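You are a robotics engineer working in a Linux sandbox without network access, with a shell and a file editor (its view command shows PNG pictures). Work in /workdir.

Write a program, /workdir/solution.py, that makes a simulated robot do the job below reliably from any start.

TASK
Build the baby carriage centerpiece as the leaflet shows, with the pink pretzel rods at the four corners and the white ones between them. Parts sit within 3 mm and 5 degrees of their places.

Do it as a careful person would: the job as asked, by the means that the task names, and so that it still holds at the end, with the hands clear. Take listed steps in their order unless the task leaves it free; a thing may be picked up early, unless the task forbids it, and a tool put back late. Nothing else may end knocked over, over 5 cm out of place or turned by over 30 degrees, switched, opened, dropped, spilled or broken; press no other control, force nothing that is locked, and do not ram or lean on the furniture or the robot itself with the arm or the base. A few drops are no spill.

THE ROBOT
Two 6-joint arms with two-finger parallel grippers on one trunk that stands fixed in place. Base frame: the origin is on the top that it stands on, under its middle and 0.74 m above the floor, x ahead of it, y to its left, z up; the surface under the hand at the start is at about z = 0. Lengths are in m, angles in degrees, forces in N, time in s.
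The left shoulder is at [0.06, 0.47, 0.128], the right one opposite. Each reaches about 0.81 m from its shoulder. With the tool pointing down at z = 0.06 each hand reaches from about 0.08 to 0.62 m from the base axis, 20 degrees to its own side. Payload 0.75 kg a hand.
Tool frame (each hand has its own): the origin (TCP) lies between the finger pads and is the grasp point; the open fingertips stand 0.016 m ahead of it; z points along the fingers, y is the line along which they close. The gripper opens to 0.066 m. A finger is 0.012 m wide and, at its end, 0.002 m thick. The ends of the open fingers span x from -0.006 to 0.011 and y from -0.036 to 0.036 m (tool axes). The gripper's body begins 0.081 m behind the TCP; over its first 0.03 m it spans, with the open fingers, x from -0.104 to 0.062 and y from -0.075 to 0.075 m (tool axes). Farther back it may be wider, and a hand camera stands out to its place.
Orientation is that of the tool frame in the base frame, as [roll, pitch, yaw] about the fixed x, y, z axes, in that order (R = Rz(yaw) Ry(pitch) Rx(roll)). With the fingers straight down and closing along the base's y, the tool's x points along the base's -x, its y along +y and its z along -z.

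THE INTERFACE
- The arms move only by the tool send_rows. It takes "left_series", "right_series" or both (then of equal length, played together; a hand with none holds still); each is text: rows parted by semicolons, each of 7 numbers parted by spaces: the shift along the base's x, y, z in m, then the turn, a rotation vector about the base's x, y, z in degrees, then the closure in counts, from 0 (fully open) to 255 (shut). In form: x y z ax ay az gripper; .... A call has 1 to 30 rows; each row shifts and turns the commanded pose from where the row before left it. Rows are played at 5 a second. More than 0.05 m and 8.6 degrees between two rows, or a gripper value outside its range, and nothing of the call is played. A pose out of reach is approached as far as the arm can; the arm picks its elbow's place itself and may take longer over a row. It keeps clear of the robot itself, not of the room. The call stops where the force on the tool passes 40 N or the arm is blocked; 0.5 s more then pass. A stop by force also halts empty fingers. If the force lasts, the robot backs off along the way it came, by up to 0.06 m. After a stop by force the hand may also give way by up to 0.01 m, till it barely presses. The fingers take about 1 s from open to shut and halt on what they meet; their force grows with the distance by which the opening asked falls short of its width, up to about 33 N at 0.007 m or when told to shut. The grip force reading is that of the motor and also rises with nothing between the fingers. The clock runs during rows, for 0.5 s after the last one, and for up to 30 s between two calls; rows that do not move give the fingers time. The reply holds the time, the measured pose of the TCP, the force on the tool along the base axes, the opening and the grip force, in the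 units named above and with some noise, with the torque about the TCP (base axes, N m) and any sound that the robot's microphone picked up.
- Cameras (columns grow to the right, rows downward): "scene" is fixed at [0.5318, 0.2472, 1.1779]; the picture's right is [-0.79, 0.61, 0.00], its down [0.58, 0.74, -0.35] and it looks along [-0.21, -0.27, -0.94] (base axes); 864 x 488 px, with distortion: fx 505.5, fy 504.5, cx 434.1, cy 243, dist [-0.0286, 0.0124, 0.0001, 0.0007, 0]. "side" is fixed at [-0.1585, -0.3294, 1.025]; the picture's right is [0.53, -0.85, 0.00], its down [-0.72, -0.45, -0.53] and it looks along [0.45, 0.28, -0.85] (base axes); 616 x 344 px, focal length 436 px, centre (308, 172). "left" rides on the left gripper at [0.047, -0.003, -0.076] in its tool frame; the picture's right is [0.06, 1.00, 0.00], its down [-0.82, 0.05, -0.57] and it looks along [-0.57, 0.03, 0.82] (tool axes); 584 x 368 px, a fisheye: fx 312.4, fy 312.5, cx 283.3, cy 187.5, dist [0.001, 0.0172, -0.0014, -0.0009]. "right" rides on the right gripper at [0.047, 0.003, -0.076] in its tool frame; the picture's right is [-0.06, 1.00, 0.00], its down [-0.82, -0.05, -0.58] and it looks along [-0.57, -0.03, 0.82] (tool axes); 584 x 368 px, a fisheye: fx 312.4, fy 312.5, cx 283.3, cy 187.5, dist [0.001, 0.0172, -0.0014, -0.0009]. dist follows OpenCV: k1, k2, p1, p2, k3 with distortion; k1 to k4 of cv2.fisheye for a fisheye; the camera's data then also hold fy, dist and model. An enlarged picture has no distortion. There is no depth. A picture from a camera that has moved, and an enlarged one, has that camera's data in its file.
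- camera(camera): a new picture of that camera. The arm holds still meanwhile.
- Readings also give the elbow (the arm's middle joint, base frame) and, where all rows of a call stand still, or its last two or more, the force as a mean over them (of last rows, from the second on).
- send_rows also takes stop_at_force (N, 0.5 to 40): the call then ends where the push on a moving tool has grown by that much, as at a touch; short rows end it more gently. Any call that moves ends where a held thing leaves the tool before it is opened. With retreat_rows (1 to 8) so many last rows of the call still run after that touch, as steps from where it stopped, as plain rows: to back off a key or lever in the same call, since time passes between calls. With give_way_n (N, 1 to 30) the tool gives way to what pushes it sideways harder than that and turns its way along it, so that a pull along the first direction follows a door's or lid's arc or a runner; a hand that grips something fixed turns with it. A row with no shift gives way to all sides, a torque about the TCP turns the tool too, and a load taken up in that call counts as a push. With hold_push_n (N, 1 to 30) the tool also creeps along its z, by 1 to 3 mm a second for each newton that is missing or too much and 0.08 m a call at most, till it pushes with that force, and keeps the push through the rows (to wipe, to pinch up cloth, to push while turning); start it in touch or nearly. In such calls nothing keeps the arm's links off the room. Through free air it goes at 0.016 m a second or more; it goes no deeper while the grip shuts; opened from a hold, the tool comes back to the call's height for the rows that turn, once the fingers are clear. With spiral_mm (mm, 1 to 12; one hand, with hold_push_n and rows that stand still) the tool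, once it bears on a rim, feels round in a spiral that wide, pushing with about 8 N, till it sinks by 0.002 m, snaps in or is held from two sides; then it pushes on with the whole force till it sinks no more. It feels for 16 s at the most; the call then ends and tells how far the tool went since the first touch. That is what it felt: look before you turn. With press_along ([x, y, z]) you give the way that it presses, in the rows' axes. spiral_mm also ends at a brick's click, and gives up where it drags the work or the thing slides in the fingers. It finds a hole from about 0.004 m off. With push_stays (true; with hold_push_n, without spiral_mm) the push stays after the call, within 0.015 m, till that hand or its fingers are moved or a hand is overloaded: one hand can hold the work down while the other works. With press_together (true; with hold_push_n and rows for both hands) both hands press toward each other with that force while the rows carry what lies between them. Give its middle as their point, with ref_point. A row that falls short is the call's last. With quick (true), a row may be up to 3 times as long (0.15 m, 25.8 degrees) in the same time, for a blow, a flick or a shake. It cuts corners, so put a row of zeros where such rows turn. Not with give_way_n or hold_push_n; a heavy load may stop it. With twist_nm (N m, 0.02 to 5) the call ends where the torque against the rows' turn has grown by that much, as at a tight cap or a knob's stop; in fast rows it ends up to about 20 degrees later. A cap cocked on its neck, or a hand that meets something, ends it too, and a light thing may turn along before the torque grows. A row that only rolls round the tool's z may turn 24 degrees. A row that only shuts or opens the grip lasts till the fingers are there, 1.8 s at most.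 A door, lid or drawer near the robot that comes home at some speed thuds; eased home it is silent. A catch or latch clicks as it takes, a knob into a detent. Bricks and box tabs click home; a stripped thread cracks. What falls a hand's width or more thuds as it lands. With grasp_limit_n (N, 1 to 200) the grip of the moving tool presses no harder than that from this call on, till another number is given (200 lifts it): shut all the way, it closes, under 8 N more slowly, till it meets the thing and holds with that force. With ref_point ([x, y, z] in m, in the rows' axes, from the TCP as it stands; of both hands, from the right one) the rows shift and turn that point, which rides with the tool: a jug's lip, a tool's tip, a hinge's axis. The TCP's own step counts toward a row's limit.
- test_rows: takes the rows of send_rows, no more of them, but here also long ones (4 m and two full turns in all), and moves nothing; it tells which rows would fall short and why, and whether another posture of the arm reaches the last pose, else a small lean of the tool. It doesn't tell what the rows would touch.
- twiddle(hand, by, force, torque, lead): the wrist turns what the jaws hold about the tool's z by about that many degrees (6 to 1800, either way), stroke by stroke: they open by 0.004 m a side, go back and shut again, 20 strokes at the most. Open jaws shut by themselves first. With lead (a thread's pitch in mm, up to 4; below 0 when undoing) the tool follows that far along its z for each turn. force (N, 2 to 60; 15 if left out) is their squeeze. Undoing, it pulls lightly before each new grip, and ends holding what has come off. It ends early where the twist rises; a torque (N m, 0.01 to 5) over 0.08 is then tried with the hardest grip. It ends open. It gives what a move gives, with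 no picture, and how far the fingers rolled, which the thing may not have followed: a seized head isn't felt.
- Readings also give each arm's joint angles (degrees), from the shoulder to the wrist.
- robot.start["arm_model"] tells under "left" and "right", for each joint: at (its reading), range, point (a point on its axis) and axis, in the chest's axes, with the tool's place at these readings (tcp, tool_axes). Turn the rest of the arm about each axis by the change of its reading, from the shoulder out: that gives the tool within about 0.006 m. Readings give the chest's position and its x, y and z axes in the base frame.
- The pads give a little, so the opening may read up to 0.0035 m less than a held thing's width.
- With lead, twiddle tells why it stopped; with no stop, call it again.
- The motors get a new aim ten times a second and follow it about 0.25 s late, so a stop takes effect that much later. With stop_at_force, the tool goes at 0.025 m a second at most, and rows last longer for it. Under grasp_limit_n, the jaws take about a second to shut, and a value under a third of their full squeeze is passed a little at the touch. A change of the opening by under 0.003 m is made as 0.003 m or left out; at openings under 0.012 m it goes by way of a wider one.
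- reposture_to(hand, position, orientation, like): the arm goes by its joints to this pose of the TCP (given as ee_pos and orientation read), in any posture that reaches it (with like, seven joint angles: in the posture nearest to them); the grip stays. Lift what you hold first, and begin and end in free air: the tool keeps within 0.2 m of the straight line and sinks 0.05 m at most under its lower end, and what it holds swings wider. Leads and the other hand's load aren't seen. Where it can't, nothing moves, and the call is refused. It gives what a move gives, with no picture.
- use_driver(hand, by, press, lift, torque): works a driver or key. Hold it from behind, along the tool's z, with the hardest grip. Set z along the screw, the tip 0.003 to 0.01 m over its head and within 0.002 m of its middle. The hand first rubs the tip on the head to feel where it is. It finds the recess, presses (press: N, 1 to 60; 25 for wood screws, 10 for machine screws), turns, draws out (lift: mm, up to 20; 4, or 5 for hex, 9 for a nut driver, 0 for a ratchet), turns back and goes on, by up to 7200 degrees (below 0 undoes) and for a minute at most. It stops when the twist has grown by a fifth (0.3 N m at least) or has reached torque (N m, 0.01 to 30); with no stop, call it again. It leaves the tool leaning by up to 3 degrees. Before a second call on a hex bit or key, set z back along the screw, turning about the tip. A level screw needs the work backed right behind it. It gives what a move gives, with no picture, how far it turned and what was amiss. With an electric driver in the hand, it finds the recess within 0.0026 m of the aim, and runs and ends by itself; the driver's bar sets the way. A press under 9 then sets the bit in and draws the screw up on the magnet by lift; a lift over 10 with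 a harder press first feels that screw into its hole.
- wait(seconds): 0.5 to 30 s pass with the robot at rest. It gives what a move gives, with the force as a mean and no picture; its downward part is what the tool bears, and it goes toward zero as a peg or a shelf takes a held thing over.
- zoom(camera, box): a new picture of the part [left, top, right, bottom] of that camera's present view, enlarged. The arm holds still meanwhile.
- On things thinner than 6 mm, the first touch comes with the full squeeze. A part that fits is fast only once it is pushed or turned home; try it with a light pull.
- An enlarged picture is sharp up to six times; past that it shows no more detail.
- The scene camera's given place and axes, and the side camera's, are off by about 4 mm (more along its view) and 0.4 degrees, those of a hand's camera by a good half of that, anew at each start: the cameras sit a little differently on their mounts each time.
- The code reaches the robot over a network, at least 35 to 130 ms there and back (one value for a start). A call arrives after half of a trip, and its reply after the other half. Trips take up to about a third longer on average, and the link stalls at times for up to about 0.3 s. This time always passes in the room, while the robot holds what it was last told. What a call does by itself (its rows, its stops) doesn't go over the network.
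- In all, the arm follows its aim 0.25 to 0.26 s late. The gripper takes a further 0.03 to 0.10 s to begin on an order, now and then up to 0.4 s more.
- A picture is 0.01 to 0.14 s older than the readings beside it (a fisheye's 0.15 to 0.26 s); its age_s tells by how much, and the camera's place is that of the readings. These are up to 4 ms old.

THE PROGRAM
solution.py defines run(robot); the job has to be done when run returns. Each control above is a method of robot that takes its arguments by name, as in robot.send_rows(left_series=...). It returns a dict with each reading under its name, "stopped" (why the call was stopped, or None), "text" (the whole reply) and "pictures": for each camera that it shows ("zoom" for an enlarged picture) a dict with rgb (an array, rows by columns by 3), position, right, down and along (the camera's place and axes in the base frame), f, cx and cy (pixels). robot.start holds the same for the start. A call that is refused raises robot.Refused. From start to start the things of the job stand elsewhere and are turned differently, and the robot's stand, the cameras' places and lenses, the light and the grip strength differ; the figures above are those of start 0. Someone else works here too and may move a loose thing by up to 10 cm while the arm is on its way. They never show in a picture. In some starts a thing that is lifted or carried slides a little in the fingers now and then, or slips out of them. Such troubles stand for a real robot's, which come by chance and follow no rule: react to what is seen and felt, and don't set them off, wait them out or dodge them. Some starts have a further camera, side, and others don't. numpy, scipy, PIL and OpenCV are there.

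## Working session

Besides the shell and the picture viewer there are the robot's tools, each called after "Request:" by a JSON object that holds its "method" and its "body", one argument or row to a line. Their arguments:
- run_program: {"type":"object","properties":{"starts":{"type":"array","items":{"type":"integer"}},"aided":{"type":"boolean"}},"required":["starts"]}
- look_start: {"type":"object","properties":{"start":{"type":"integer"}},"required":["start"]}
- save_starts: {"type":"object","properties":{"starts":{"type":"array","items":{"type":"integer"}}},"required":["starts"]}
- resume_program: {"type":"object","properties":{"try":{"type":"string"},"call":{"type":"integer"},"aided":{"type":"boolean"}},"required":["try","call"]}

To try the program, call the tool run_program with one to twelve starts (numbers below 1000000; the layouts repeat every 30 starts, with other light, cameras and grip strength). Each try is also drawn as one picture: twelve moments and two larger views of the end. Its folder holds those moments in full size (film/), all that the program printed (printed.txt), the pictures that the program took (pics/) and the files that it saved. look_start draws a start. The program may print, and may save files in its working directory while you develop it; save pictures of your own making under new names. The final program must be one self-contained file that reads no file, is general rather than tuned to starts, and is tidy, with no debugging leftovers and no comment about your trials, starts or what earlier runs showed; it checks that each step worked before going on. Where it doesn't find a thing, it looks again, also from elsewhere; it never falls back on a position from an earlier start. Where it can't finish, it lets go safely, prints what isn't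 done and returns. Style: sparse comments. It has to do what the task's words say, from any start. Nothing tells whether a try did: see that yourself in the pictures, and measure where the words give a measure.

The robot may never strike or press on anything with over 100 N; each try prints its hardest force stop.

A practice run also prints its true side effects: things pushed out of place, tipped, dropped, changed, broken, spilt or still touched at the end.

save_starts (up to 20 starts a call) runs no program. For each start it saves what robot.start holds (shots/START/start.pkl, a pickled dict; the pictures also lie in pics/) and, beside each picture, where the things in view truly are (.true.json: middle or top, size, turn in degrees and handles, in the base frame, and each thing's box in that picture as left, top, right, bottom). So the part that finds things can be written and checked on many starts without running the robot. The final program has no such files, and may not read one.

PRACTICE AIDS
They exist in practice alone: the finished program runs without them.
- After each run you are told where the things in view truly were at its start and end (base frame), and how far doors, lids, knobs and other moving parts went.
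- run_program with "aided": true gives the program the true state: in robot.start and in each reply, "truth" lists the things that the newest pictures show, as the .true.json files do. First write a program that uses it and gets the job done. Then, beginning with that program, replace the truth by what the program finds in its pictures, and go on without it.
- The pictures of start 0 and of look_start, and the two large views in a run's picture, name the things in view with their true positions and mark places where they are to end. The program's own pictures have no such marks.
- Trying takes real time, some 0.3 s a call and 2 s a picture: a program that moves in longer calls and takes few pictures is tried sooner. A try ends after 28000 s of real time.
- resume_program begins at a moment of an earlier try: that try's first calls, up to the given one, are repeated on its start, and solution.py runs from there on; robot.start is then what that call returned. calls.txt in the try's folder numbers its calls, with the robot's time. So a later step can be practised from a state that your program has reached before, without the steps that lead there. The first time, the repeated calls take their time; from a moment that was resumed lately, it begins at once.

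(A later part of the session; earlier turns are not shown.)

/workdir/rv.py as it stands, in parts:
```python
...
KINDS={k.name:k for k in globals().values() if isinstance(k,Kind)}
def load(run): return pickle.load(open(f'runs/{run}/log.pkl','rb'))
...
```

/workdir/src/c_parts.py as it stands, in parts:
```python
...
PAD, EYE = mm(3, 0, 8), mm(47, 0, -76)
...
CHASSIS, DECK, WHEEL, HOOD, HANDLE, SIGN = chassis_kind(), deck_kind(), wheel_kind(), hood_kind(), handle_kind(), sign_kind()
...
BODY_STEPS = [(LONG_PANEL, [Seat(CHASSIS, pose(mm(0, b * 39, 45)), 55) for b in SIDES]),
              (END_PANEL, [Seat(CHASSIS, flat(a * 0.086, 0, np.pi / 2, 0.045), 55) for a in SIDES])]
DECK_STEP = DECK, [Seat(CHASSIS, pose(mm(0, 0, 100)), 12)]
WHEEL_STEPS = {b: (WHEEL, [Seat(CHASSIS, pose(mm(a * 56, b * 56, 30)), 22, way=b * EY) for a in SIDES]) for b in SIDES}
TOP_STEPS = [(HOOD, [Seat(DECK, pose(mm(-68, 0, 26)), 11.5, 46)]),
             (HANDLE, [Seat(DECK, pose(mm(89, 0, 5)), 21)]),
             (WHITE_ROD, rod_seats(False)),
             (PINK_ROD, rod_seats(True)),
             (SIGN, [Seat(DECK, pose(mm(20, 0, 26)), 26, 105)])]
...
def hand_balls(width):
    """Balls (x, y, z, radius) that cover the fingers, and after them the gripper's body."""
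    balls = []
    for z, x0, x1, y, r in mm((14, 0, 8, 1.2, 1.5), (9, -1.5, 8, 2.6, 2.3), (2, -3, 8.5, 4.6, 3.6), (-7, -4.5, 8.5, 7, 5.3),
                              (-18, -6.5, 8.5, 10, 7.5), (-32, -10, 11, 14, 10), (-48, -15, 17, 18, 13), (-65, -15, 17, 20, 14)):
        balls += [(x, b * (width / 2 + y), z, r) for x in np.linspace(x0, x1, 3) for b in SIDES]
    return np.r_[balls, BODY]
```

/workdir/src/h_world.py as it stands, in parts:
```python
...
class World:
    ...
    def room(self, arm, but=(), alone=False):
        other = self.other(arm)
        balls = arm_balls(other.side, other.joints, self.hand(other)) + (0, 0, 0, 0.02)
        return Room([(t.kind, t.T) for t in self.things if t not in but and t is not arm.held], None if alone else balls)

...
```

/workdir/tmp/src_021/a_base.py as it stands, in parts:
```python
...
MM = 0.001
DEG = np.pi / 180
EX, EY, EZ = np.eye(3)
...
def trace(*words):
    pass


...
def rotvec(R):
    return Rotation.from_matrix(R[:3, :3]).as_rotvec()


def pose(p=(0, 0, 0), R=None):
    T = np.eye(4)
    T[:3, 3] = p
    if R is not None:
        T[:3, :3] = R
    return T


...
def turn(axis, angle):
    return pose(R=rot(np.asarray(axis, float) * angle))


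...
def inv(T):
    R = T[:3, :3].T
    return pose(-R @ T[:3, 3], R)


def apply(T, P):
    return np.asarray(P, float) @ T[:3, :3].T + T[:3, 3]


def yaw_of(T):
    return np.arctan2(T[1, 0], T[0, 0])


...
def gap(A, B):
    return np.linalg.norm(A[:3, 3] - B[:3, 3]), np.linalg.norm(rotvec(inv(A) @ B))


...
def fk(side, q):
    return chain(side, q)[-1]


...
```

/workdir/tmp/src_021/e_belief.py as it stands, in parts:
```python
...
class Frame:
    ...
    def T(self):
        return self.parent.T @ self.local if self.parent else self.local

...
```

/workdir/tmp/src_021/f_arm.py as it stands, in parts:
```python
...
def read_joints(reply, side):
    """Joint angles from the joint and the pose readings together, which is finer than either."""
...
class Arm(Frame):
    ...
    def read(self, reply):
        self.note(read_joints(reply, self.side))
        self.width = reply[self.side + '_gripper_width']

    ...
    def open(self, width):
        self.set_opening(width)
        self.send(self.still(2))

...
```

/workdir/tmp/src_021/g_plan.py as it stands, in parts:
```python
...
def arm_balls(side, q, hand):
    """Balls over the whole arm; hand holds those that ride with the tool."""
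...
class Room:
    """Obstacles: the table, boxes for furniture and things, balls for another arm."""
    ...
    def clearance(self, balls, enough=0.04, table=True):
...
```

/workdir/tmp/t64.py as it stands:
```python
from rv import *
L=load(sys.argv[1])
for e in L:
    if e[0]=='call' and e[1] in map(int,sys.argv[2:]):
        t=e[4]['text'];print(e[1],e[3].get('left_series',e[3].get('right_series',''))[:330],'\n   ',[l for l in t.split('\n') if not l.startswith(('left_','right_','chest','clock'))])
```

```bash
cd /workdir && cat > tmp/t70.py <<'E'
from rv import *
import re
for run in sys.argv[1:]:
    L=load(run);tr=open(f'runs/{run}/trace.txt').read().split('\n')
    first=[int(l.split()[0]) for l in tr if 'plan sign' in l]
    if not first: continue
    pecks=[(int(l.split()[0]),float(l.split()[-1])) for l in tr if ' peck ' in l and int(l.split()[0])>first[0]]
    moves=[e[1] for e in L if e[0]=='move']
    F=[e for e in L if e[0]=='fit' and e[2]['kind']=='sign' and e[1]>first[0]]
    def foot(e):
        f=e[2];D=[T for nm,T in f['things'] if nm=='deck'][0].astype(float)
        R=inv(D)@f['T'];return (R[:3,3]/MM-(20,0,52)),np.array([R[0,2],R[1,2]])/DEG,((yaw_of(R)/DEG+90)%180-90)
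    print(run)
    for n,d in pecks[:22]:
        m=max(k for k in moves if k<n)
        if not [e for e in F if m<e[1]<=n] or not [e for e in F if e[1]<m]: continue
        b=[e for e in F if e[1]<m][-1];a=[e for e in F if m<e[1]<=n][-1]
        with np.printoptions(precision=1,suppress=True,floatmode='fixed',sign=' '):
            print(' ',n,'before',*foot(b)[:2],f'{foot(b)[2]:.1f}','after',*foot(a)[:2],f'{foot(a)[2]:.1f}','IN' if d<-3 else '')
E
./py tmp/t70.py 024_start100 024_start104 024_start94 024_start107 024_start92 024_start109 024_start91 024_start90 024_start99 024_start96 024_start103
```

```text
024_start100
  1102 before [-0.4 -1.1  2.8] [ 0.1  0.1] 0.0 after [-0.5 -1.6  0.1] [-0.5  0.1] 0.3 
  1113 before [-0.3 -1.1  3.1] [-0.1  0.2] -0.0 after [-1.0 -2.9  0.1] [-0.5  0.5] -0.0 
  1123 before [-0.3 -1.1  2.9] [-0.1  0.1] -0.0 after [-0.3 -2.2  0.4] [-0.7  0.0] 0.3 
  1130 before [-0.7 -1.1  3.2] [ 0.1  0.0] 0.1 after [-1.2 -2.2  0.6] [-0.5  0.1] 0.2 
  1147 before [ 0.2 -1.4  4.0] [ 0.1  0.0] 0.3 after [-0.3 -3.0  0.1] [-0.3  0.5] 0.4 
  1154 before [-0.5 -1.6  4.9] [ 0.2  0.2] -0.1 after [-1.2 -2.6 -0.1] [-0.1  0.2] 0.3 
  1164 before [-0.0  0.3  3.3] [ 0.2  0.0] -0.0 after [-0.6 -1.4 -0.2] [-0.1  0.2] 0.3 
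  1177 before [-1.1 -0.9  3.0] [ 0.1 -0.0] 0.2 after [-1.4 -1.5 -0.1] [ 0.0  0.2] 0.4 
  1191 before [-0.5 -1.6  4.1] [ 0.1 -0.0] -0.1 after [-1.9 -2.2 -0.0] [-0.0  0.1] -0.2 
  1205 before [ 0.4 -1.4  4.0] [-0.1  0.1] 0.1 after [-0.2 -1.7 -0.3] [ 0.0  0.3] 0.3 
  1217 before [-0.5 -2.5  4.2] [-0.1  0.2] -0.0 after [-0.9 -3.1 -0.1] [-0.1  0.5] 0.3 
  1232 before [-1.2 -1.3  4.1] [ 0.3  0.0] 0.1 after [-0.7 -3.0  0.1] [ 0.2  0.3] 0.2 
  1248 before [-0.3 -1.0  3.5] [ 0.1 -0.2] 0.0 after [-0.4 -1.6  0.7] [ 0.0 -0.0] 0.4 
  1256 before [-0.7 -2.6  2.8] [ 0.1  0.1] 0.0 after [ 0.5 -4.0 -0.2] [-0.9  0.5] 0.2 
  1271 before [-1.2 -2.2  3.8] [ 0.3  0.4] 0.1 after [-0.2 -4.4 -0.2] [-0.1  0.8] 0.3 
  1287 before [-0.7 -0.6  3.5] [ 0.1  0.0] 0.1 after [-1.0 -1.8 -0.3] [ 0.2  0.3] 0.4 
  1336 before [-1.0  0.1  1.0] [-0.2 -0.3] 0.0 after [-1.1 -0.9 -0.3] [ 0.6 -0.1] 0.2 
  1349 before [-0.4 -0.4  2.1] [ 0.1 -0.1] -0.0 after [-2.4 -1.0  0.2] [ 0.7  0.2] -0.5 
  1360 before [-0.2 -1.2  4.0] [-0.0 -0.0] 0.1 after [-1.7 -1.2  0.2] [ 0.1 -0.2] -0.1 
  1369 before [ 1.0 -0.6  1.4] [-0.2 -0.1] 0.1 after [-1.0 -1.1  0.3] [ 0.0 -0.0] -0.1 
  1386 before [ 0.2 -0.6  2.2] [-0.2 -0.2] 0.2 after [-2.3 -0.9 -0.4] [ 0.5 -0.2] -0.1 
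024_start104
  1240 before [-0.7 -0.8  3.7] [ 0.0 -0.1] 0.2 after [-2.4 -2.3 -0.7] [-0.0  0.6] 0.4 
  1252 before [-0.6  0.7  2.4] [-0.1 -0.4] -0.2 after [-2.7 -1.1 -0.7] [ 0.5  0.2] 0.3 
  1266 before [-1.1 -1.2  3.8] [ 0.1  0.0] 0.0 after [-4.4  0.8 -0.6] [ 0.8  0.4] -0.0 
  1276 before [-0.3 -1.1  3.6] [-0.1  0.1] 0.0 after [-2.4 -2.4 -0.8] [ 0.7  0.6] 0.3 
  1295 before [-0.4 -1.6  4.2] [ 0.1  0.0] 0.1 after [-3.8 -0.7 -0.5] [ 0.3  0.9] -0.1 
  1311 before [-1.1  0.4  3.5] [ 0.2 -0.3] 0.1 after [-2.3  0.8 -0.4] [ 0.2  0.3] -0.1 
  1325 before [-1.7 -0.1  2.8] [ 0.1 -0.2] 0.0 after [-3.7 -0.6 -0.2] [ 0.5  0.2] -0.0 
  1341 before [-1.9 -1.3  2.8] [ 0.3 -0.2] 0.2 after [-3.6 -1.4 -0.2] [ 0.4  0.4] -0.1 
  1366 before [-0.4 -0.6  4.8] [ 0.2 -0.0] -0.0 after [-3.4  0.9  0.2] [ 0.6  0.3] 0.0 
  1382 before [-2.1 -0.2  3.4] [ 0.0 -0.5] 0.1 after [-2.6 -2.8  0.2] [ 0.5  0.2] 0.4 
  1397 before [-1.8  0.0  2.3] [ 0.2 -0.5] -0.1 after [-2.6 -0.8  0.3] [ 0.8  0.4] 0.0 
  1412 before [-0.8 -1.2  2.6] [ 0.2 -0.1] -0.1 after [-2.4 -1.1  0.1] [ 0.5  0.4] 0.1 
  1434 before [-0.8 -2.1  3.5] [ 0.0 -0.1] 0.1 after [-3.1 -2.4  0.0] [ 0.5  0.7] -0.0 
  1448 before [-0.8 -0.9  3.3] [-0.0 -0.0] -0.1 after [-0.7 -0.5 -0.0] [ 0.1  0.2] 0.2 
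  1456 before [-0.7  0.4  3.8] [ 0.3 -0.1] -0.1 after [-2.2  0.4  0.1] [-0.2  0.1] 0.1 
  1466 before [-1.7  0.4  3.7] [ 0.2 -0.2] -0.1 after [-2.9  0.9  0.3] [-0.2 -0.2] 0.1 
  1489 before [-0.6 -0.2  4.3] [ 0.2 -0.4] -0.1 after [-1.6 -0.4 -0.2] [-0.1 -0.0] 0.0 
  1501 before [-0.9  0.5  3.5] [ 0.1 -0.3] -0.2 after [-0.9 -0.7 -5.6] [ 0.1  0.0] 0.0 IN
024_start94
  1040 before [-0.8 -0.4  3.2] [-0.1  0.3] -0.4 after [-1.3 -0.1 -1.1] [-0.6  0.2] -0.1 
  1048 before [-0.3 -0.7  2.7] [-0.1  0.2] -0.1 after [-0.3 -1.3 -1.0] [-0.4  0.1] 0.3 
  1056 before [-0.1  0.4  2.2] [-0.1 -0.0] 0.3 after [-0.5  0.1 -1.2] [-0.4  0.1] 0.1 
  1064 before [-0.8 -0.9  2.6] [ 0.1  0.1] 0.1 after [-0.6 -2.0 -1.1] [-0.8  0.8] -0.1 
  1080 before [-1.8  0.6  2.6] [ 0.0 -0.1] -0.1 after [-1.2  0.5 -0.6] [-0.9 -0.2] 0.3 
  1091 before [-0.5 -0.4  3.2] [ 0.0  0.1] -0.1 after [-0.2 -0.3 -0.6] [-0.7  0.2] 0.3 
  1098 before [-1.2 -0.6  2.7] [ 0.2  0.2] 0.2 after [-0.1  0.4 -7.4] [-0.2 -0.4] 0.1 IN
024_start107
  1157 before [ 0.3 -0.4  2.2] [-0.0 -0.0] 0.2 after [ 0.1  0.1 -0.2] [-0.9 -0.2] -0.0 
  1172 before [ 1.7 -0.2  6.2] [ 0.0  0.5] 0.1 after [ 1.7  0.3 -0.1] [-0.6 -0.0] 0.3 
  1179 before [ 0.5 -1.2  3.6] [ 0.1  0.4] -0.3 after [ 0.6  0.3 -0.2] [-0.6 -0.4] 0.3 
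  1186 before [ 1.2 -0.3  3.5] [ 0.0  0.2] 0.1 after [ 0.3 -0.1 -8.1] [ 0.2  0.3] -0.1 IN
024_start92
  936 before [ 0.2 -1.1  4.6] [-0.3  0.3] -0.0 after [ 0.6 -1.7 -0.2] [-1.1  0.3] 0.4 
  945 before [-0.1 -0.5  3.9] [-0.1  0.3] -0.1 after [ 0.1 -1.1 -0.1] [-1.0  0.4] 0.3 
  953 before [ 0.2  0.4  3.2] [-0.1 -0.0] 0.2 after [ 0.9 -0.2 -6.4] [-0.4  0.2] 0.4 IN
024_start109
  911 before [ 0.5 -1.0  2.8] [-0.1  0.4] 0.3 after [ 1.0 -1.3  0.4] [-0.9  0.5] 0.2 
  920 before [-0.3  0.2  2.6] [-0.0 -0.1] -0.2 after [-0.6  0.6  0.6] [-0.0  0.2] -0.4 
  928 before [ 0.9 -0.6  3.1] [-0.2  0.0] -0.2 after [ 0.4 -0.2 -6.6] [-0.1  0.2] -0.2 IN
024_start91
  1082 before [ 0.4  0.3  1.4] [ 0.0 -0.1] 0.1 after [ 0.4  0.3 -1.2] [-0.6  0.0] 0.0 
  1090 before [-0.3  1.0  2.8] [ 0.0 -0.2] 0.0 after [ 0.7  0.2 -6.4] [-0.1  0.2] -0.0 IN
024_start90
  1258 before [-0.8 -0.7  3.7] [-0.1  0.3] 0.2 after [-0.4 -1.3 -0.1] [-0.9  0.3] 0.3 
  1267 before [-0.3 -0.2  2.4] [-0.1 -0.2] 0.4 after [-0.2 -0.3 -8.4] [-0.1 -0.1] 0.3 IN
024_start99
  948 before [-0.7  0.8  3.6] [ 0.0  0.1] -0.4 after [-0.3  1.1 -0.1] [-0.6  0.1] -0.1 
  959 before [ 0.2  1.0  3.0] [-0.1 -0.1] 0.2 after [-0.7  0.0 -6.8] [ 0.0 -0.0] -0.0 IN
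024_start96
  1076 before [-1.1  1.5  2.1] [ 0.0 -0.4] -0.1 after [-1.3  0.7  0.2] [-0.2  0.2] -0.0 
  1088 before [-0.7  0.7  4.3] [-0.0  0.1] -0.3 after [-0.6  0.3 -6.5] [-0.0  0.3] -0.1 IN
024_start103
  944 before [ 0.3  0.9  2.7] [ 0.0 -0.1] 0.1 after [-0.4 -0.3 -6.2] [ 0.7 -0.1] -0.1 IN
```

```bash
cd /workdir && cat > tmp/t71.py <<'E'
from rv import *
import re
SEATS={k.name:[] for k in KINDS.values()}
for stage in (BODY_STEPS,[DECK_STEP],WHEEL_STEPS.values(),TOP_STEPS):
    for kind,seats in stage: SEATS[kind.name]+=seats
least=int(sys.argv[1]);stat={}
for run in sys.argv[2:]:
    L=load(run);tr=open(f'runs/{run}/trace.txt').read().split('\n')
    moves=[e[1] for e in L if e[0]=='move'];seqs=[]
    for l in tr:
        m=re.match(r'(\d+) \d+s (plan|touch up) ([a-z ]+?) (left|right|[-\d])',l)
        if m: seqs.append((m[3],int(m[1]),[],m[4]))
        elif ' peck ' in l: seqs[-1][2].append((int(l.split()[0]),float(l.split()[-1])))
    for name,n0,pecks,side in seqs:
        if pecks: stat.setdefault(name,[]).append(len(pecks))
        if len(pecks)<least or name=='sign': continue
        kind=KINDS[name]
        F=[e for e in L if e[0]=='fit' and e[2]['kind']==name and e[1]>n0]
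        def foot(e):
            f=e[2];D=[T for nm,T in f['things'] if nm==SEATS[name][0].base.name][0].astype(float)
            R=inv(D)@f['T'];s=min(SEATS[name],key=lambda s:np.linalg.norm(s.T[:3,3]-R[:3,3]))
            P=min((s.T@S for S in kind.turns+[turn(EZ,np.pi)]*(kind is DECK)),key=lambda P:gap(P,R)[1])
            d=(apply(R,kind.tips)-apply(P,kind.tips)-s.way*s.stroke)/MM
            return d.mean(0),rotvec(R[:3,:3]@P[:3,:3].T)/DEG
        print(run,name,side)
        for n,d in pecks[:22]:
            m=max(k for k in moves if k<n)
            if not [e for e in F if m<e[1]<=n] or not [e for e in F if e[1]<m]: continue
            b=[e for e in F if e[1]<m][-1];a=[e for e in F if m<e[1]<=n][-1]
            with np.printoptions(precision=1,suppress=True,floatmode='fixed',sign=' '):
                print(' ',n,'before',*foot(b),'after',*foot(a),'IN' if d<-3 else '')
for k,v in stat.items(): print(k,len(v),'mean',round(np.mean(v),2),sorted(v)[-6:])
E
./py tmp/t71.py 4 $(ls runs | grep -E '^024')
```

```text
024_start100 handle right
  704 before [-0.2 -0.1  2.6] [ 0.0 -0.1  0.1] after [-1.1 -0.7 -0.2] [-0.6  1.2 -0.1] 
  719 before [ 0.2 -0.8  0.9] [ 0.3 -0.1  0.2] after [-0.2 -0.8 -1.7] [-0.2  0.1 -0.3] 
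  727 before [-0.5 -0.3  1.2] [ 0.2 -0.1  0.2] after [-1.8 -1.0 -0.5] [-0.5  1.2 -0.1] 
  744 before [ 0.0 -0.5  0.1] [ 0.3 -0.1  0.2] after [ 0.1 -0.6 -5.3] [-0.0 -0.2  0.2] IN
024_start104 hood right
  605 before [-0.8 -0.6  0.8] [ 0.1  0.3 -0.1] after [ 0.2 -0.4 -1.7] [-0.3  0.5 -0.2] 
  619 before [-1.9 -2.4  3.4] [-0.0  0.2  0.0] after [-2.8 -1.3 -0.7] [-0.4  0.8 -0.2] 
  626 before [-0.5 -0.7  3.3] [ 0.2  0.3 -0.2] after [-2.2 -1.3 -0.4] [-0.5  0.9 -0.2] 
  633 before [ 0.3  0.0  2.1] [ 0.2  0.0 -0.0] after [-0.4 -0.2 -4.1] [-0.3  0.7 -0.2] IN
024_start90 wheel 2
  405 before [-0.1  1.8  2.4] [ 0.5 -0.1 -0.2] after [-0.8 -1.8  1.2] [-1.4 -0.3  0.4] 
  411 before [-0.6  1.7  2.4] [ 0.3 -0.0  0.3] after [-0.9 -5.4  1.2] [ 0.1 -0.0 -0.2] IN
  437 before [-0.8  2.8  2.5] [ 0.2 -0.1  0.0] after [-1.1 -8.3  1.3] [ 0.2  0.1 -0.0] IN
  461 before [-0.6  2.6  2.0] [ 0.1  0.2  0.1] after [-1.0 -8.0  1.2] [ 0.2  0.1  0.2] IN
024_start91 long panel left
  70 before [-0.3  0.9  3.7] [ 0.1 -0.1 -0.1] after [-0.8  1.9  0.2] [ 0.2 -0.0 -0.0] 
  82 before [-0.8  1.1  2.7] [-0.0  0.2 -0.0] after [-0.3  2.4  0.2] [ 0.6 -0.0 -0.1] 
  92 before [-1.0  1.0  4.0] [ 0.2 -0.0 -0.0] after [-0.7  2.0  0.1] [ 0.1 -0.0 -0.0] 
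  105 before [-0.1  1.3  3.4] [ 0.2 -0.0  0.1] after [-0.1  1.9  0.1] [ 0.3 -0.0 -0.0] 
  117 before [-0.6 -0.1  3.0] [ 0.2  0.1 -0.2] after [-1.4  0.5 -4.7] [ 0.6  3.7 -0.3] 
  130 before [-0.3  1.3  3.2] [ 0.2 -0.0 -0.2] after [ 0.3  2.0  0.0] [ 0.0 -0.1 -0.2] 
  140 before [-1.2  0.6  3.5] [ 0.1  0.1 -0.0] after [-0.5  2.5 -0.0] [ 0.5 -0.1 -0.1] 
  154 before [-0.6  2.2  3.0] [ 0.2  0.1  0.1] after [ 0.2  3.2 -0.1] [-0.0 -0.0 -0.3] 
  176 before [-0.5  2.3  3.2] [ 0.3 -0.1  0.0] after [-0.2  2.6  0.0] [-0.1 -0.2  0.1] 
  186 before [-0.5 -0.5  3.2] [ 0.1  0.1  0.1] after [ 0.2  1.3 -1.6] [ 0.1  1.1 -0.5] 
  199 before [ 0.2  0.3  3.2] [ 0.3  0.0  0.1] after [-0.3 -0.1 -6.4] [ 0.2 -0.3  0.1] IN
024_start92 long panel left
  91 before [-0.0 -0.4  3.7] [-0.1 -0.1 -0.1] after [-0.7 -0.6 -3.5] [-0.4  0.3 -0.1] 
  97 before [-0.3  0.1  3.8] [ 0.1  0.1  0.1] after [-0.7 -0.7 -3.1] [-0.0  0.4  0.0] 
  104 before [-0.2 -0.2  2.5] [ 0.1  0.0  0.1] after [-0.6 -0.5 -3.5] [-0.1  0.4  0.0] 
  110 before [-0.1 -0.5  3.4] [ 0.1  0.0 -0.0] after [-0.8 -0.9 -3.2] [-0.5  0.4  0.1] 
  128 before [ 0.2 -1.0  4.7] [-0.1 -0.1 -0.0] after [-0.5 -0.9 -3.1] [-0.2  0.1 -0.0] 
  135 before [-0.4 -0.3  3.1] [-0.0 -0.1  0.0] after [-0.5 -0.9 -2.9] [-0.4  0.1  0.0] 
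  142 before [-0.1  1.1  3.8] [ 0.2  0.0  0.0] after [ 0.1 -0.7 -3.5] [-0.5 -0.1 -0.1] IN
024_start97 wheel left
  479 before [-1.3  2.1  3.6] [-0.0  0.2  0.3] after [-0.7  1.0  1.5] [ 0.3  0.3 -3.1] 
  486 before [-1.0  2.9  2.4] [-0.1  0.0  0.2] after [ 0.4 -0.1  1.2] [ 0.1  0.1 -3.5] 
  492 before [-1.1  3.8  2.9] [ 0.2 -0.0 -0.1] after [-1.6  0.7  0.5] [ 0.3  0.4 -3.1] 
  498 before [-0.5  3.6  2.6] [ 0.1 -0.2 -0.1] after [-0.1 -1.2  1.9] [-0.3  0.2 -2.7] 
  522 before [-0.5  3.3  3.0] [ 0.2  0.1 -0.1] after [-1.8  0.2 -1.1] [-1.0  0.4 -3.4] 
  541 before [-2.8  0.6 -1.3] [-1.0  0.8 -3.0] after [-3.4  0.5 -1.2] [-1.0  0.9 -3.1] 
  561 before [-3.8  0.3 -1.4] [-1.0  1.0 -3.0] after [-3.9  0.3 -1.2] [-1.0  1.3 -3.1] 
long panel 24 mean 1.75 [1, 1, 1, 3, 7, 11]
end panel 24 mean 1.0 [1, 1, 1, 1, 1, 1]
deck 12 mean 1.0 [1, 1, 1, 1, 1, 1]
wheel 54 mean 1.26 [2, 2, 2, 2, 4, 7]
hood 12 mean 1.33 [1, 1, 1, 1, 2, 4]
handle 11 mean 1.27 [1, 1, 1, 1, 1, 4]
white rod 44 mean 1.0 [1, 1, 1, 1, 1, 1]
pink rod 44 mean 1.05 [1, 1, 1, 1, 2, 2]
sign 13 mean 5.0 [3, 4, 5, 7, 16, 16]
```

```bash
cd /workdir && awk '$1>=1280 && $1<=1335' runs/024_start100/trace.txt | cut -c1-170; echo ...; awk '$1>=1380 && $1<=1480' runs/024_start100/trace.txt | cut -c1-170
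```

```text
1280 2156s watch [0.81 0.88] [0.81 0.88] [29.75  1.55] 0.33 [0.01 0.29 0.13]
1283 2159s watch [0.76 0.85] [0.82 0.87] [29.36  0.8 ] 0.33 [0.   0.13 0.09]
1285 2162s rethink sign 1 0.85 0.85 [ 0.68  0.24  0.51  0.09 -0.43 -0.01]
1287 2162s watch [0.75 0.86 0.95] [0.84 0.86 0.94] [26.09  1.88] 0.37 [-0.36  0.19  0.42]
1287 2162s peck 15 0.09
1288 2166s TROUBLE the sign does not go in
1295 2186s plan sign right 0.79 [20.  0. 26.] tilt 60.0
1297 2191s rethink sign 1 0.16 0.33 [ 14.16 -11.37  -3.65  -7.7   -3.29   9.62]
1298 2191s rethink sign 1 0.13 0.29 [ 19.14 -13.23  -8.    -7.4    1.64  24.4 ]
1298 2191s TROUBLE the sign is not where it was
1302 2200s refind scene sign 0.86
1302 2200s moved by [-45.68   4.3    2.05  74.63  58.59  58.82]
1302 2200s plan sign right 1.07 [20.  0. 26.] tilt 75.0
1307 2211s close in sign 0.97 [  0.71  -1.34 -47.24   0.3   -0.06  -0.14]
1309 2213s close in sign 0.97 [  0.92  -1.95 -22.93   0.23  -0.05  -0.06]
1315 2223s gripped sign 56.9 [-0.32 -0.62 -1.73  0.2  -0.07  0.08]
1316 2226s lifted 56.9
1316 2226s vantage left [0.07 0.25 0.18] hidden 0.0 score 1.09
1322 2243s watch [0.79 0.   0.78] [0.82 0.95 0.84] [69.68  1.68] 0.68 [ 0.11 -0.12  0.96]
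1328 2249s watch [0.78 0.   0.83 0.93] [0.88 0.92 0.82 0.9 ] [31.47  1.73] 0.27 [0.41 0.06 0.07]
1332 2254s watch [0.8 0. ] [0.81 0.91] [27.02  0.96] 0.31 [ 0.32 -0.2   0.11]
1335 2256s rethink sign 2 0.87 0.46 [ 0.08  3.2   2.21  1.23 -0.07  0.56]
...
1383 2307s watch [0.74 0.  ] [0.88 0.96] [28.19  0.74] 0.29 [ 0.15 -0.19  0.06]
1386 2310s rethink sign 2 0.88 0.89 [-2.47  1.53  1.9   0.57  0.86  0.03]
1386 2310s watch [0.71 0.  ] [0.88 0.94] [25.77  2.16] 0.49 [ 0.17  0.38 -0.35]
1386 2310s peck 4 -0.23
1391 2314s watch [0.77 0.   0.84] [0.89 0.93 0.8 ] [27.24  1.53] 0.22 [0.29 0.06 0.14]
1392 STOPPED stopped in row 7 (right hand): the held thing left the tool; the commanded pose is now the
1395 2321s TROUBLE the sign slipped out of the fingers
1407 2341s refind scene sign 0.53
1407 2341s moved by [-104.    -36.16 -146.19   69.37   67.68   69.79]
1407 2341s shove [ 0.28 -0.1 ] 45.0 right hood [12] [0.1]
1411 2341s rethink sign 1 0.32 0.53 [ -7.7   -3.32   0.01  -1.24   2.77 -12.28]
1411 2341s JUMPED
1416 2367s close in hood 0.9 [  0.03  -0.88 -45.17   0.04   0.26  -0.04]
1418 2369s close in hood 0.9 [  0.92  -1.22 -21.42  -0.03   0.24   0.04]
1424 2379s gripped hood 56.9 [-0.5   0.23  0.86 -0.02 -0.12  0.04]
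1429 2391s rethink chassis 1 0.48 0.49 [ 0.23  1.94 -0.14  0.35 -0.06 -0.8 ]
1429 2391s shoved [-0.44 10.75  0.    0.    0.01 -1.6 ]
1431 2391s inspect wheel True [-0.12  1.03 -0.12  0.43 -0.43  0.79] 1.04 0.9 doubt 0.28
1431 2391s vantage right [ 0.11 -0.06  0.15] hidden 0.0 score 0.32
1433 2403s inspect wheel True [-0.35  1.73  0.05  1.21 -0.74 -0.43] 1.77 1.29 doubt 0.5
1435 2403s inspect wheel True [ 0.64  0.89 -0.98  0.45  0.32 -0.68] 1.47 0.81 doubt 0.26
1437 2403s inspect wheel True [-0.38  0.3  -1.29  0.28 -0.1   0.08] 1.37 0.29 doubt 0.19
1438 2403s inspect deck True [-0.73 -0.65 -1.23  0.33 -0.15 -0.29] 1.13 0.47 doubt 0.42
1439 2403s inspect hood True [-0.36 -0.15 -0.12 -0.53 -0.25  2.34] 0.52 2.42 doubt 0.34
1439 2403s TROUBLE there is no way to fit the sign
1450 2418s refind scene sign 0.58
1450 2418s moved by [ 16.32  34.94  -9.86 -19.35  28.19 -55.02]
1450 2418s shove [ 0.38 -0.1 ] -99.0 right hood [12] [0.06]
1459 2489s close in hood 0.89 [  0.44  -0.63 -46.56  -0.07   0.24   0.05]
1461 2492s close in hood 0.89 [  1.82  -0.57 -20.86   0.27   0.2    0.15]
1467 2502s gripped hood 56.9 [ 0.07 -0.63 -0.48  0.14 -0.11  0.1 ]
1472 2518s rethink chassis 1 0.49 0.43 [ 0.01 -1.95  0.63 -0.73  0.03  0.98]
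1472 2518s TROUBLE the chassis is not where it was
1478 2530s refind scene chassis 0.53
1478 2530s moved by [ 1.76 -5.26 -0.    0.35 -0.21  5.02]
1478 2530s vantage right [-0.   -0.21  0.25] hidden 0.0 score 0.5
1480 2541s vantage left [0.07 0.25 0.18] hidden 0.0 score 1.18
```

```bash
cd /workdir && awk '$1>=715 && $1<=770' runs/024_start104/trace.txt | cut -c1-190; ./py tmp/t64.py 024_start104 733 734 735 | cut -c1-600; cat runs/024_start104/printed.txt | tail -5
```

```text
715 1203s rethink handle 2 0.81 0.42 [ 1.39  0.04  1.06  0.05 -2.41  0.14]
715 1203s watch [0.87 0.88] [0.84 0.86] [0.25 0.59] 0.21 [ 0.03 -0.13 -0.25]
718 1208s inspect handle True [ 0.37  0.31 -0.09  0.08  1.2   0.83] 1.27 1.46 doubt 0.46
721 1208s rethink rod rack 1 0.58 0.59 [ 1.43  1.38 -3.33 -0.04 -0.03 -0.02]
721 1208s shove [ 0.22 -0.03] -153.0 left deck [0.02 0.64 0.64 0.77 0.47 0.51 1.75 1.78 0.3 ] [0.   0.   0.07 0.12 0.   0.05 0.23 0.84 0.3 ]
726 1247s close in deck 0.85 [  0.74  -1.31 -43.86   0.17   0.18   0.25]
728 1249s close in deck 0.8 [  0.15   0.83 -20.85   0.     0.3    0.1 ]
733 STOPPED stopped in row 2 (left hand): the force on the tool passed its limit at 40 N (the readings
733 1257s gripped deck 21.7 [-0.33 -0.27  0.66  0.13  0.11  0.41]
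739 1269s rethink chassis 1 0.51 0.51 [-0.04  0.12  0.06  0.07 -0.    0.03]
739 1269s shoved [-3.31 -0.66 -0.    0.01 -0.   -0.72]
739 1269s vantage left [-0.14  0.08  0.2 ] hidden 0.0 score 0.31
741 1276s vantage right [-0.05 -0.03  0.32] hidden 0.0 score 3.61
744 1286s inspect wheel True [-0.88  0.93  0.97  0.18  0.41  0.36] 1.6 0.4 doubt 0.18
744 1286s vantage right [ 0.25 -0.07  0.18] hidden 0.0 score 0.54
746 1293s vantage left [0.04 0.02 0.26] hidden 0.14 score 3.83
749 1301s inspect wheel True [ 0.99 -5.32  1.45  0.22  0.11  0.51] 5.61 0.56 doubt 0.49
749 1301s vantage right [ 0.25 -0.06  0.2 ] hidden 0.0 score -0.41
750 1301s vantage left [0.23 0.13 0.18] hidden 0.14 score 1.88
752 1310s vantage right [-0.   -0.21  0.25] hidden 0.0 score 0.67
755 1320s inspect wheel True [-0.15 -4.6  -0.29  0.19 -0.02  0.13] 4.61 0.23 doubt 0.14
756 1320s vantage right [-0.18 -0.1   0.25] hidden 0.0 score 0.9
759 1331s inspect wheel True [-0.14  1.7   0.56  0.47 -0.05  0.45] 1.79 0.65 doubt 0.28
761 1331s vantage right [ 0.04 -0.16  0.2 ] hidden 0.0 score 0.61
764 1343s inspect wheel True [-0.21 12.65  0.41  0.39  0.06 -0.08] 12.66 0.39 doubt 0.28
764 1343s vantage right [ 0.04 -0.15  0.2 ] hidden 0.0 score -0.44
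765 1343s vantage left [0.15 0.15 0.25] hidden 0.0 score 0.16
767 1347s inspect wheel True [-0.3  12.63  0.62  0.09  0.06 -0.33] 12.65 0.35 doubt 0.11
769 1347s inspect deck True [ 0.25  0.02 -0.85 -0.03 -0.09  0.33] 0.21 0.34 doubt 0.19
769 1347s touch up wheel 0.63 4.59 0.34
733 0 0 0 0 0 0 255;0 0 0 0 0 0 255;0 0 0 0 0 0 255 
    ["left joints allow a turn about the tool's z of: [210.0, -130.0]", 'stops so far: 1, the hardest at 40 N', 'stopped in row 2 (left hand): the force on the tool passed its limit at 40 N (the readings are from after the stop); the commanded pose is now the measured one']
734  
    ['stops so far: 1, the hardest at 40 N']
735 0.0017 0.0012 0.0150 -1.3 -0.7 0.2 255;0.0001 -0.0001 0.0010 -0.1 -0.1 -0.0 255;-0.0089 -0.0012 -0.0053 0.5 0.4 -1.9 255;-0.0045 -0.0009 -0.0001 0.1 -0.1 -1.4 255;-0.0045 -0.0009 -0.0001 0.0 -0.0 -1.4 255;-0.0045 -0.0009 -0.0001 0.1 -0.1 -1.4 255;-0.0045 -0.0008 -0.0001 0.0 -0.1 -1.4 255;-0.0045 -0.0008 -0.0001 0.1 -0.1 -1.5 255 
    ["left joints allow a turn about the tool's z of: [190.0, -160.0]", 'stops so far: 1, the hardest at 40 N']
The carriage is built.
real 4280s cpu 625s calls 1661
```

```bash
cd /workdir && cat > tmp/t72.py <<'E'
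from rv import *
for run in sys.argv[1:]:
    L=load(run);tr=open(f'runs/{run}/trace.txt').read().split('\n')
    first=[int(l.split()[0]) for l in tr if 'plan sign' in l]
    pecks=[int(l.split()[0]) for l in tr if ' peck ' in l and int(l.split()[0])>first[0]]
    F=[e for e in L if e[0]=='fit' and e[2]['kind']=='sign' and e[1]>first[0]]
    print(run)
    for n in [pecks[0]-4]+pecks[:18]:
        f=[e for e in F if e[1]<=n][-1][2];a=f['arms']['right'];T=fk('right',a[0]+a[1])
        R=inv(f['T'])@T@pose(PAD)
        print('  ',n,(R[:3,3]/MM).round(1),'tilt',round(float(np.arccos(-R[2,2])/DEG),1),'w',round(a[2]/MM,1))
E
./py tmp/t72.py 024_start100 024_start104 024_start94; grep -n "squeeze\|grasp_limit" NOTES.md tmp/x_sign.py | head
```

```text
024_start100
   1098 [ -6.1  -0.1 146. ] tilt 60.3 w 6.2
   1102 [ -6.2  -0.1 145.5] tilt 62.1 w 6.2
   1113 [ -6.1  -0.1 145.1] tilt 63.9 w 6.2
   1123 [ -6.   -0.1 145.1] tilt 65.9 w 6.2
   1130 [ -6.   -0.1 144.9] tilt 67.8 w 6.2
   1147 [ -6.2  -0.1 144.7] tilt 69.5 w 6.2
   1154 [ -6.2  -0.1 144.3] tilt 70.9 w 6.2
   1164 [ -6.4  -0.1 144.1] tilt 72.1 w 6.2
   1177 [ -6.5  -0.1 144.1] tilt 72.8 w 6.2
   1191 [ -6.6  -0.1 143.6] tilt 74.0 w 6.2
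   1205 [ -6.8  -0.1 143.5] tilt 75.0 w 6.2
   1217 [ -6.8  -0.1 143.3] tilt 76.1 w 6.2
   1232 [ -7.   -0.1 143.2] tilt 77.3 w 6.2
   1248 [ -6.9  -0.  142.9] tilt 78.6 w 6.2
   1256 [ -6.8   0.1 143.6] tilt 80.5 w 6.2
   1271 [ -7.5   0.1 142.8] tilt 81.0 w 6.2
   1287 [ -7.    0.1 143. ] tilt 81.5 w 6.2
   1336 [ -0.1   9.3 158.7] tilt 75.6 w 56.9
   1349 [ -0.4   9.1 155.1] tilt 75.6 w 56.9
024_start104
   1236 [  5.5   0.  142.6] tilt 45.6 w 6.5
   1240 [  5.6   0.  142.6] tilt 46.6 w 6.5
   1252 [  5.5   0.1 142.7] tilt 46.9 w 6.5
   1266 [  5.8   0.1 142.6] tilt 47.2 w 6.5
   1276 [  5.5  -0.  142.9] tilt 47.5 w 6.5
   1295 [  5.7   0.1 142.4] tilt 48.2 w 6.5
   1311 [  5.5   0.1 142.1] tilt 48.7 w 6.5
   1325 [  5.4   0.  142. ] tilt 48.9 w 6.5
   1341 [  5.4   0.  141.8] tilt 49.3 w 6.5
   1366 [  5.4   0.1 141.3] tilt 50.0 w 6.5
   1382 [  5.4   0.1 141.3] tilt 50.5 w 6.5
   1397 [  5.5   0.2 141. ] tilt 50.8 w 6.5
   1412 [  5.6   0.2 141.1] tilt 51.3 w 6.5
   1434 [  5.9   0.2 141.2] tilt 51.7 w 6.5
   1448 [  5.4   0.1 140.8] tilt 52.6 w 6.5
   1456 [  5.6   0.  140.6] tilt 54.0 w 6.5
   1466 [  5.8   0.3 140.1] tilt 55.2 w 6.5
   1489 [  5.7  -0.1 140.4] tilt 55.8 w 6.5
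   1501 [  5.5   0.2 141.2] tilt 56.0 w 6.5
024_start94
   1036 [  6.2   0.  144.9] tilt 58.8 w 6.2
   1040 [  6.3   0.2 145. ] tilt 60.7 w 6.2
   1048 [  6.1  -0.3 144.5] tilt 61.9 w 6.2
   1056 [  6.   -0.1 144.5] tilt 63.0 w 6.2
   1064 [  5.9   0.1 144.2] tilt 65.0 w 6.2
   1080 [  6.2  -0.1 144.1] tilt 67.8 w 6.2
   1091 [  6.2  -0.1 143.7] tilt 69.4 w 6.2
   1098 [  6.2  -0.1 143.8] tilt 69.4 w 6.2
```

```bash
cd /workdir && cat tmp/x_sign.py; cat tmp/x_job.py; cat build.sh; cat tmp/t65.py; cat tmp/x_self.py
```

```text
class Tester(Builder):
    @property
    def chassis(self):
        return self.all_of(DECK)[0]

    def nudge(self, arm, grasp, centred, way):
        mode = self.mode
        if mode == 0:
            arm.glide(pose(way * ((arm.width - grasp.width) / 2 + 0.5 * MM)) @ centred, step=0.001)
        elif mode == 1:
            arm.glide(pose(way * ((arm.width - grasp.width) / 2 - 1.0 * MM)) @ centred, step=0.001)
        else:
            arm.open(grasp.width + 0.003)
            arm.glide(pose(way * 0.7 * MM) @ centred, step=0.001)
            arm.send(arm.still(8))
        trace('pushed', mode, float((arm.T[:3, 3] - centred[:3, 3]) @ way - (arm.width - grasp.width) / 2) / MM)
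        if mode == 2:
            arm.open(grasp.opening)
        arm.glide(centred, centred @ BACK, step=0.005)


def main(robot):
    b = Tester(robot)
    for arm in b.arms.values():
        b.calibrate_mount(arm)
    b.survey()
    sign, seats = b.all_of(SIGN)[0], TOP_STEPS[-1][1]
    b.shoves, count, row = 99, int(SPY[0].start['right_ee_pos'][0] * 1e4), 0
    for trial in range(26):
        b.mode = count % 3
        try:
            if sign.seat is None or sign.home or row > 3 or not b.prop_up(sign):
                sign.home, sign.setbacks, row = False, 1, 0
                count += 1
                if not b.advance([(SIGN, seats)], False):
                    print('no plan'); break
            else:
                row += 1
            sign.setbacks = 1
            b.inspect(sign)
        except Failed as e:
            trace('TROUBLE', str(e))
            if isinstance(e, (Missing, Dropped)): b.recover(e)
#!/bin/bash
# ./build.sh [experiment file]: dev build; ./build.sh final: clean build
cd /workdir
if [ "$1" = final ]; then python3 finalize.py; else cat src/*.py tmp/devhead.py $1 > solution.py; fi
python3 -c "import ast;ast.parse(open('/workdir/solution.py').read())" && wc -l solution.py
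from rv import *
import re
# model clearance (furniture only) of commanded poses, accepted and refused, over all logged runs
room=Room([])
for d in sorted(glob.glob('runs/0[12][0-9]_*')):
    if not os.path.exists(d+'/log.pkl'): continue
    try: L=load(d[5:])
    except Exception: continue
    ref=[e for e in L if e[0]=='call' and e[2]=='send_rows' and 'out of reach' in e[4]['text']]
    if not ref: continue
    out=[]
    for e in ref[:3]:
        side='left' if 'left_series' in e[3] else 'right';q=read_joints(e[4],side);B=arm_balls(side,q,hand_balls(e[4][side+'_gripper_width']))
        c=[room.clearance(b[None],table=False) for b in B];k=int(np.argmin(c))
        why=re.findall(r'\(row \d+: ([^;]*)',e[4]['text'])
        out.append(f'{e[1]} {side[0]} {why[0][-22:] if why else ""} c={c[k]/MM:.0f} ball{k-48} {np.round(B[k]/MM)}')
    print(d[5:],len(ref),' | '.join(out))
def main(robot):
    w=Builder(robot);rng=np.random.default_rng(0);out=[]
    def row(A,B):
        return ' '.join([f'{v:.4f}' for v in B[:3,3]-A[:3,3]]+[f'{v:.2f}' for v in rotvec(B[:3,:3]@A[:3,:3].T)/DEG]+['190'])
    arm=w.arms['right'];arm.resync();C=arm.command
    def test(poses,tag):
        ps=[C]+poses
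        try: r=robot.test_rows(right_series=';'.join(row(a,b) for a,b in zip(ps,ps[1:])));t=r['text']
        except robot.Refused as e: t='REFUSED '+str(e)
        out.append((tag,poses,t))
        if len(out)<4: print(t)
    for k in range(600):
        b=rng.uniform(-35,70)*DEG;u=np.array([np.cos(b),np.sin(b),0])
        R=rot(np.cross(EZ,u)*rng.uniform(-22,22)*DEG)@rot(u*rng.uniform(-35,35)*DEG)@rot(EZ*(b+rng.uniform(-165,165)*DEG))@np.diag([-1,1,-1.])
        s=SHOULDER['right']*(1,1,0)+(0,0,rng.uniform(0.01,0.06))
        A=pose(s+0.3*u+(0,0,.08),R);test([blend(C,A,.5),A]+[pose(s+(0.26-0.006*i)*u,R) for i in range(28)],'base')
    for k in range(300):
        b=rng.uniform(-70,20)*DEG;u=np.array([np.cos(b),np.sin(b),0])
        R=rot(np.cross(EZ,u)*rng.uniform(-55,10)*DEG)@rot(u*rng.uniform(-25,25)*DEG)@rot(EZ*rng.uniform(-80,170)*DEG)@np.diag([-1,1,-1.])
        z=rng.uniform(0.02,0.25)
        A=pose(0.3*u+(0,0,z),R);test([blend(C,A,.5),A]+[pose((0.27-0.009*i)*u+(0,0,z),R) for i in range(28)],'pole')
    pickle.dump((C,out),open('self.pkl','wb'))
```

```bash
cd /workdir && awk '$1>=436 && $1<=585' runs/024_start97/trace.txt | grep -v "rethink\|watch" | cut -c1-170; cat > tmp/t73.py <<'E'
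from rv import *
import re
L=load(sys.argv[1]);room=Room([]);side=sys.argv[2]
for e in L:
    if e[0]=='call' and int(sys.argv[3])<=e[1]<=int(sys.argv[4]) and e[2] in('send_rows','reposture_to') and (side+'_series' in e[3] or e[3].get('hand')==side):
        q=read_joints(e[4],side);B=arm_balls(side,q,hand_balls(e[4][side+'_gripper_width']))
        c=[room.clearance(b[None],table=False) for b in B];k=int(np.argmin(c))
        why=re.findall(r'[^\n]*out of reach[^\n]*',e[4]['text'])
        print(e[1],e[2][:4],f'c={c[k]/MM:.0f} ball{k-48} {np.round(B[k]/MM)}',np.round(np.array(e[4][side+'_ee_pos'])/MM,1),why[0][:150] if why else '')
E
./py tmp/t73.py 024_start97 left 460 585
```

```text
440 738s inspect wheel True [ 0.09  0.39  0.28  0.53  0.1  -0.64] 0.49 0.84 doubt 0.43
440 738s plan wheel left 3.7 [-56.  56.  30.] tilt 35.0
447 764s close in wheel 0.79 [ -1.02  -1.96 -44.8    0.05   0.55   0.42]
449 766s close in wheel 0.8 [ -0.15  -1.01 -22.08   0.3   -0.17   0.28]
454 774s gripped wheel 53.9 [ 0.14 -1.15  0.02  0.29  0.12  0.15]
455 777s lifted 53.9
455 777s vantage right [-0.21 -0.21  0.11] hidden 0.0 score 0.95
479 830s peck 0 0.95
486 838s peck 1 -0.05
492 846s peck 2 0.93
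498 853s peck 3 -1.0
499 857s vantage right [-0.13 -0.23  0.18] hidden 0.0 score 2.16
522 894s peck 4 -0.07
541 909s peck 5 0.31
561 920s peck 6 0.07
567 926s TROUBLE the left arm is held up
567 926s shove [ 0.2 -0. ] -99.0 right deck [12.   12.    0.12  8.07  0.    0.    0.    0.44  0.    0.    1.48  1.48  0.3 ] [0.22 0.22 0.16 0.44 0.   0.64 0.64 0.7  0.17 
575 940s TROUBLE the left arm was stopped on its way
575 940s shove [ 0.2 -0. ] -99.0 right deck [12.   12.    0.12  8.04  0.    0.    0.    0.44  0.    0.    1.48  1.48  0.3 ] [0.22 0.22 0.16 0.44 0.   0.64 0.64 0.7  0.17 
583 956s TROUBLE the left arm was stopped on its way
583 956s shove [ 0.2 -0. ] -99.0 right deck [12.   12.    0.12  8.01  0.    0.    0.    0.44  0.    0.    1.48  1.48  0.3 ] [0.22 0.22 0.16 0.44 0.   0.64 0.64 0.7  0.17 
460 send c=40 ball-48 [240.  71.  86.   2.] [232.6 100.6  95. ] 
461 send c=-7 ball4 [ 42.  15. 115.  27.] [132.3 -12.   43.3] 
463 send c=-6 ball13 [65. 81. 80. 31.] [144.  -15.2  43.6] 
464 send c=-6 ball13 [67. 80. 80. 31.] [145.3 -16.2  44. ] 
468 send c=-6 ball13 [70. 77. 82. 31.] [148.5 -19.8  47. ] 
469 send c=-6 ball13 [71. 77. 80. 31.] [149.8 -18.5  44.1] 
471 send c=-7 ball13 [70. 77. 80. 31.] [148.7 -20.   45.5] 
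472 send c=-7 ball13 [70. 76. 80. 31.] [149.  -20.1  46.1] 
474 send c=-8 ball13 [70. 76. 80. 31.] [148.2 -20.4  45.6] 
475 send c=-7 ball13 [70. 76. 80. 31.] [149.2 -20.3  46.5] 
477 send c=-9 ball13 [76. 68. 78. 31.] [153.9 -29.3  43.3] 
480 send c=-18 ball13 [67. 65. 76. 31.] [150.6 -27.5  43.4] 
481 send c=-18 ball13 [68. 64. 78. 31.] [152.  -28.7  45.4] 
484 send c=-12 ball13 [75. 54. 76. 31.] [158.7 -38.9  43.7] 
487 send c=-20 ball13 [67. 50. 76. 31.] [156.6 -37.6  44.2] 
488 send c=-22 ball13 [66. 50. 78. 31.] [154.9 -38.3  45.8] 
490 send c=-16 ball13 [72. 41. 75. 31.] [160.3 -48.   43.8] 
493 send c=-24 ball13 [64. 38. 75. 31.] [157.5 -45.4  44.1] 
494 send c=-23 ball13 [65. 37. 76. 31.] [158.5 -46.5  45.8] 
496 send c=-16 ball13 [72. 29. 75. 31.] [165.4 -55.3  45. ] 
499 send c=-30 ball13 [58. 40. 74. 31.] [150.3 -44.3  43.9] 
505 send c=-29 ball13 [59. 28. 73. 31.] [156.1 -51.6  43.9] 
506 send c=-29 ball13 [59. 28. 73. 31.] [156.2 -51.7  43.9] 
509 send c=-23 ball13 [65. 27. 74. 31.] [162.5 -52.7  44. ] 
510 send c=-24 ball13 [64. 25. 76. 31.] [161.8 -54.3  46.7] 
513 send c=-24 ball13 [64. 26. 75. 31.] [161.9 -53.9  46.3] 
514 send c=-24 ball13 [64. 27. 73. 31.] [161.1 -52.7  43.8] 
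517 send c=-24 ball13 [64. 25. 74. 31.] [161.7 -54.4  45.7] 
520 send c=-18 ball13 [70. 18. 72. 31.] [167.1 -63.   43.9] 
523 send c=-19 ball13 [69. 17. 73. 31.] [166.7 -63.7  44.5] left hand out of reach, approached as far as the arm can: row 2 (row 2: the arm would meet the robot's body; short by 0.006 m and 4.0 degrees)
524 send c=-19 ball13 [69. 17. 72. 31.] [166.6 -63.7  44.4] 
528 send c=-19 ball13 [69. 17. 72. 31.] [166.6 -63.7  44.1] left hand out of reach, approached as far as the arm can: row 1 (row 1: the arm would meet the robot's body; short by 0.007 m and 1.0 degrees)
529 send c=-19 ball13 [69. 17. 72. 31.] [166.5 -63.7  44. ] 
533 send c=-19 ball13 [69. 17. 72. 31.] [166.4 -63.7  44. ] left hand out of reach, approached as far as the arm can: row 1 (row 1: the arm would meet the robot's body; short by 0.006 m and 1.0 degrees)
534 send c=-19 ball13 [69. 16. 72. 31.] [166.3 -63.7  44. ] 
538 send c=-19 ball13 [69. 16. 73. 31.] [166.1 -64.   44.1] left hand out of reach, approached as far as the arm can: row 1 (row 1: the arm would meet the robot's body; short by 0.006 m and 1.0 degrees)
539 send c=-19 ball13 [69. 16. 73. 31.] [166.1 -64.1  44.1] 
543 send c=-19 ball13 [69. 16. 73. 31.] [166.1 -64.2  44.1] left hand out of reach, approached as far as the arm can: row 1 (row 1: the arm would meet the robot's body; short by 0.007 m and 1.0 degrees)
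544 send c=-19 ball13 [69. 16. 72. 31.] [166.  -64.2  43.9] 
548 send c=-19 ball13 [69. 16. 72. 31.] [166.  -64.2  43.8] left hand out of reach, approached as far as the arm can: row 1 (row 1: the arm would meet the robot's body; short by 0.007 m and 1.0 degrees)
549 send c=-19 ball13 [69. 16. 72. 31.] [166.  -64.3  43.8] 
553 send c=-19 ball13 [69. 16. 72. 31.] [166.  -64.4  43.8] left hand out of reach, approached as far as the arm can: row 1 (row 1: the arm would meet the robot's body; short by 0.007 m and 1.0 degrees)
554 send c=-19 ball13 [69. 16. 72. 31.] [166.  -64.4  43.8] 
558 send c=-19 ball13 [69. 16. 72. 31.] [166.  -64.4  43.8] left hand out of reach, approached as far as the arm can: row 1 (row 1: the arm would meet the robot's body; short by 0.006 m and 1.0 degrees)
559 send c=-19 ball13 [69. 15. 72. 31.] [166.  -64.5  43.8] 
563 send c=-19 ball13 [69. 15. 72. 31.] [166.  -64.5  43.8] left hand out of reach, approached as far as the arm can: row 1 (row 1: the arm would meet the robot's body; short by 0.017 m and 2.0 degrees)
564 send c=-19 ball13 [69. 15. 72. 31.] [166.  -64.6  43.8] 
566 send c=-19 ball13 [69. 15. 72. 31.] [166.  -64.6  43.8] left hand out of reach, approached as far as the arm can: row 1 (row 1: the arm would meet the robot's body; short by 0.022 m and 2.0 degrees)
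567 send c=-19 ball13 [69. 15. 72. 31.] [166.  -64.6  43.8] 
574 send c=-20 ball13 [68. 15. 72. 31.] [165.8 -64.9  43.9] left hand out of reach, approached as far as the arm can: row 1 (row 1: the arm would meet the robot's body; short by 0.028 m and 3.0 degrees)
575 send c=-20 ball13 [68. 15. 72. 31.] [165.8 -64.9  43.9] 
582 send c=-20 ball13 [68. 15. 72. 31.] [165.7 -65.   43.9] left hand out of reach, approached as far as the arm can: row 1 (row 1: the arm would meet the robot's body; short by 0.026 m and 3.0 degrees)
583 send c=-20 ball13 [68. 15. 72. 31.] [165.7 -65.   43.9] 
```

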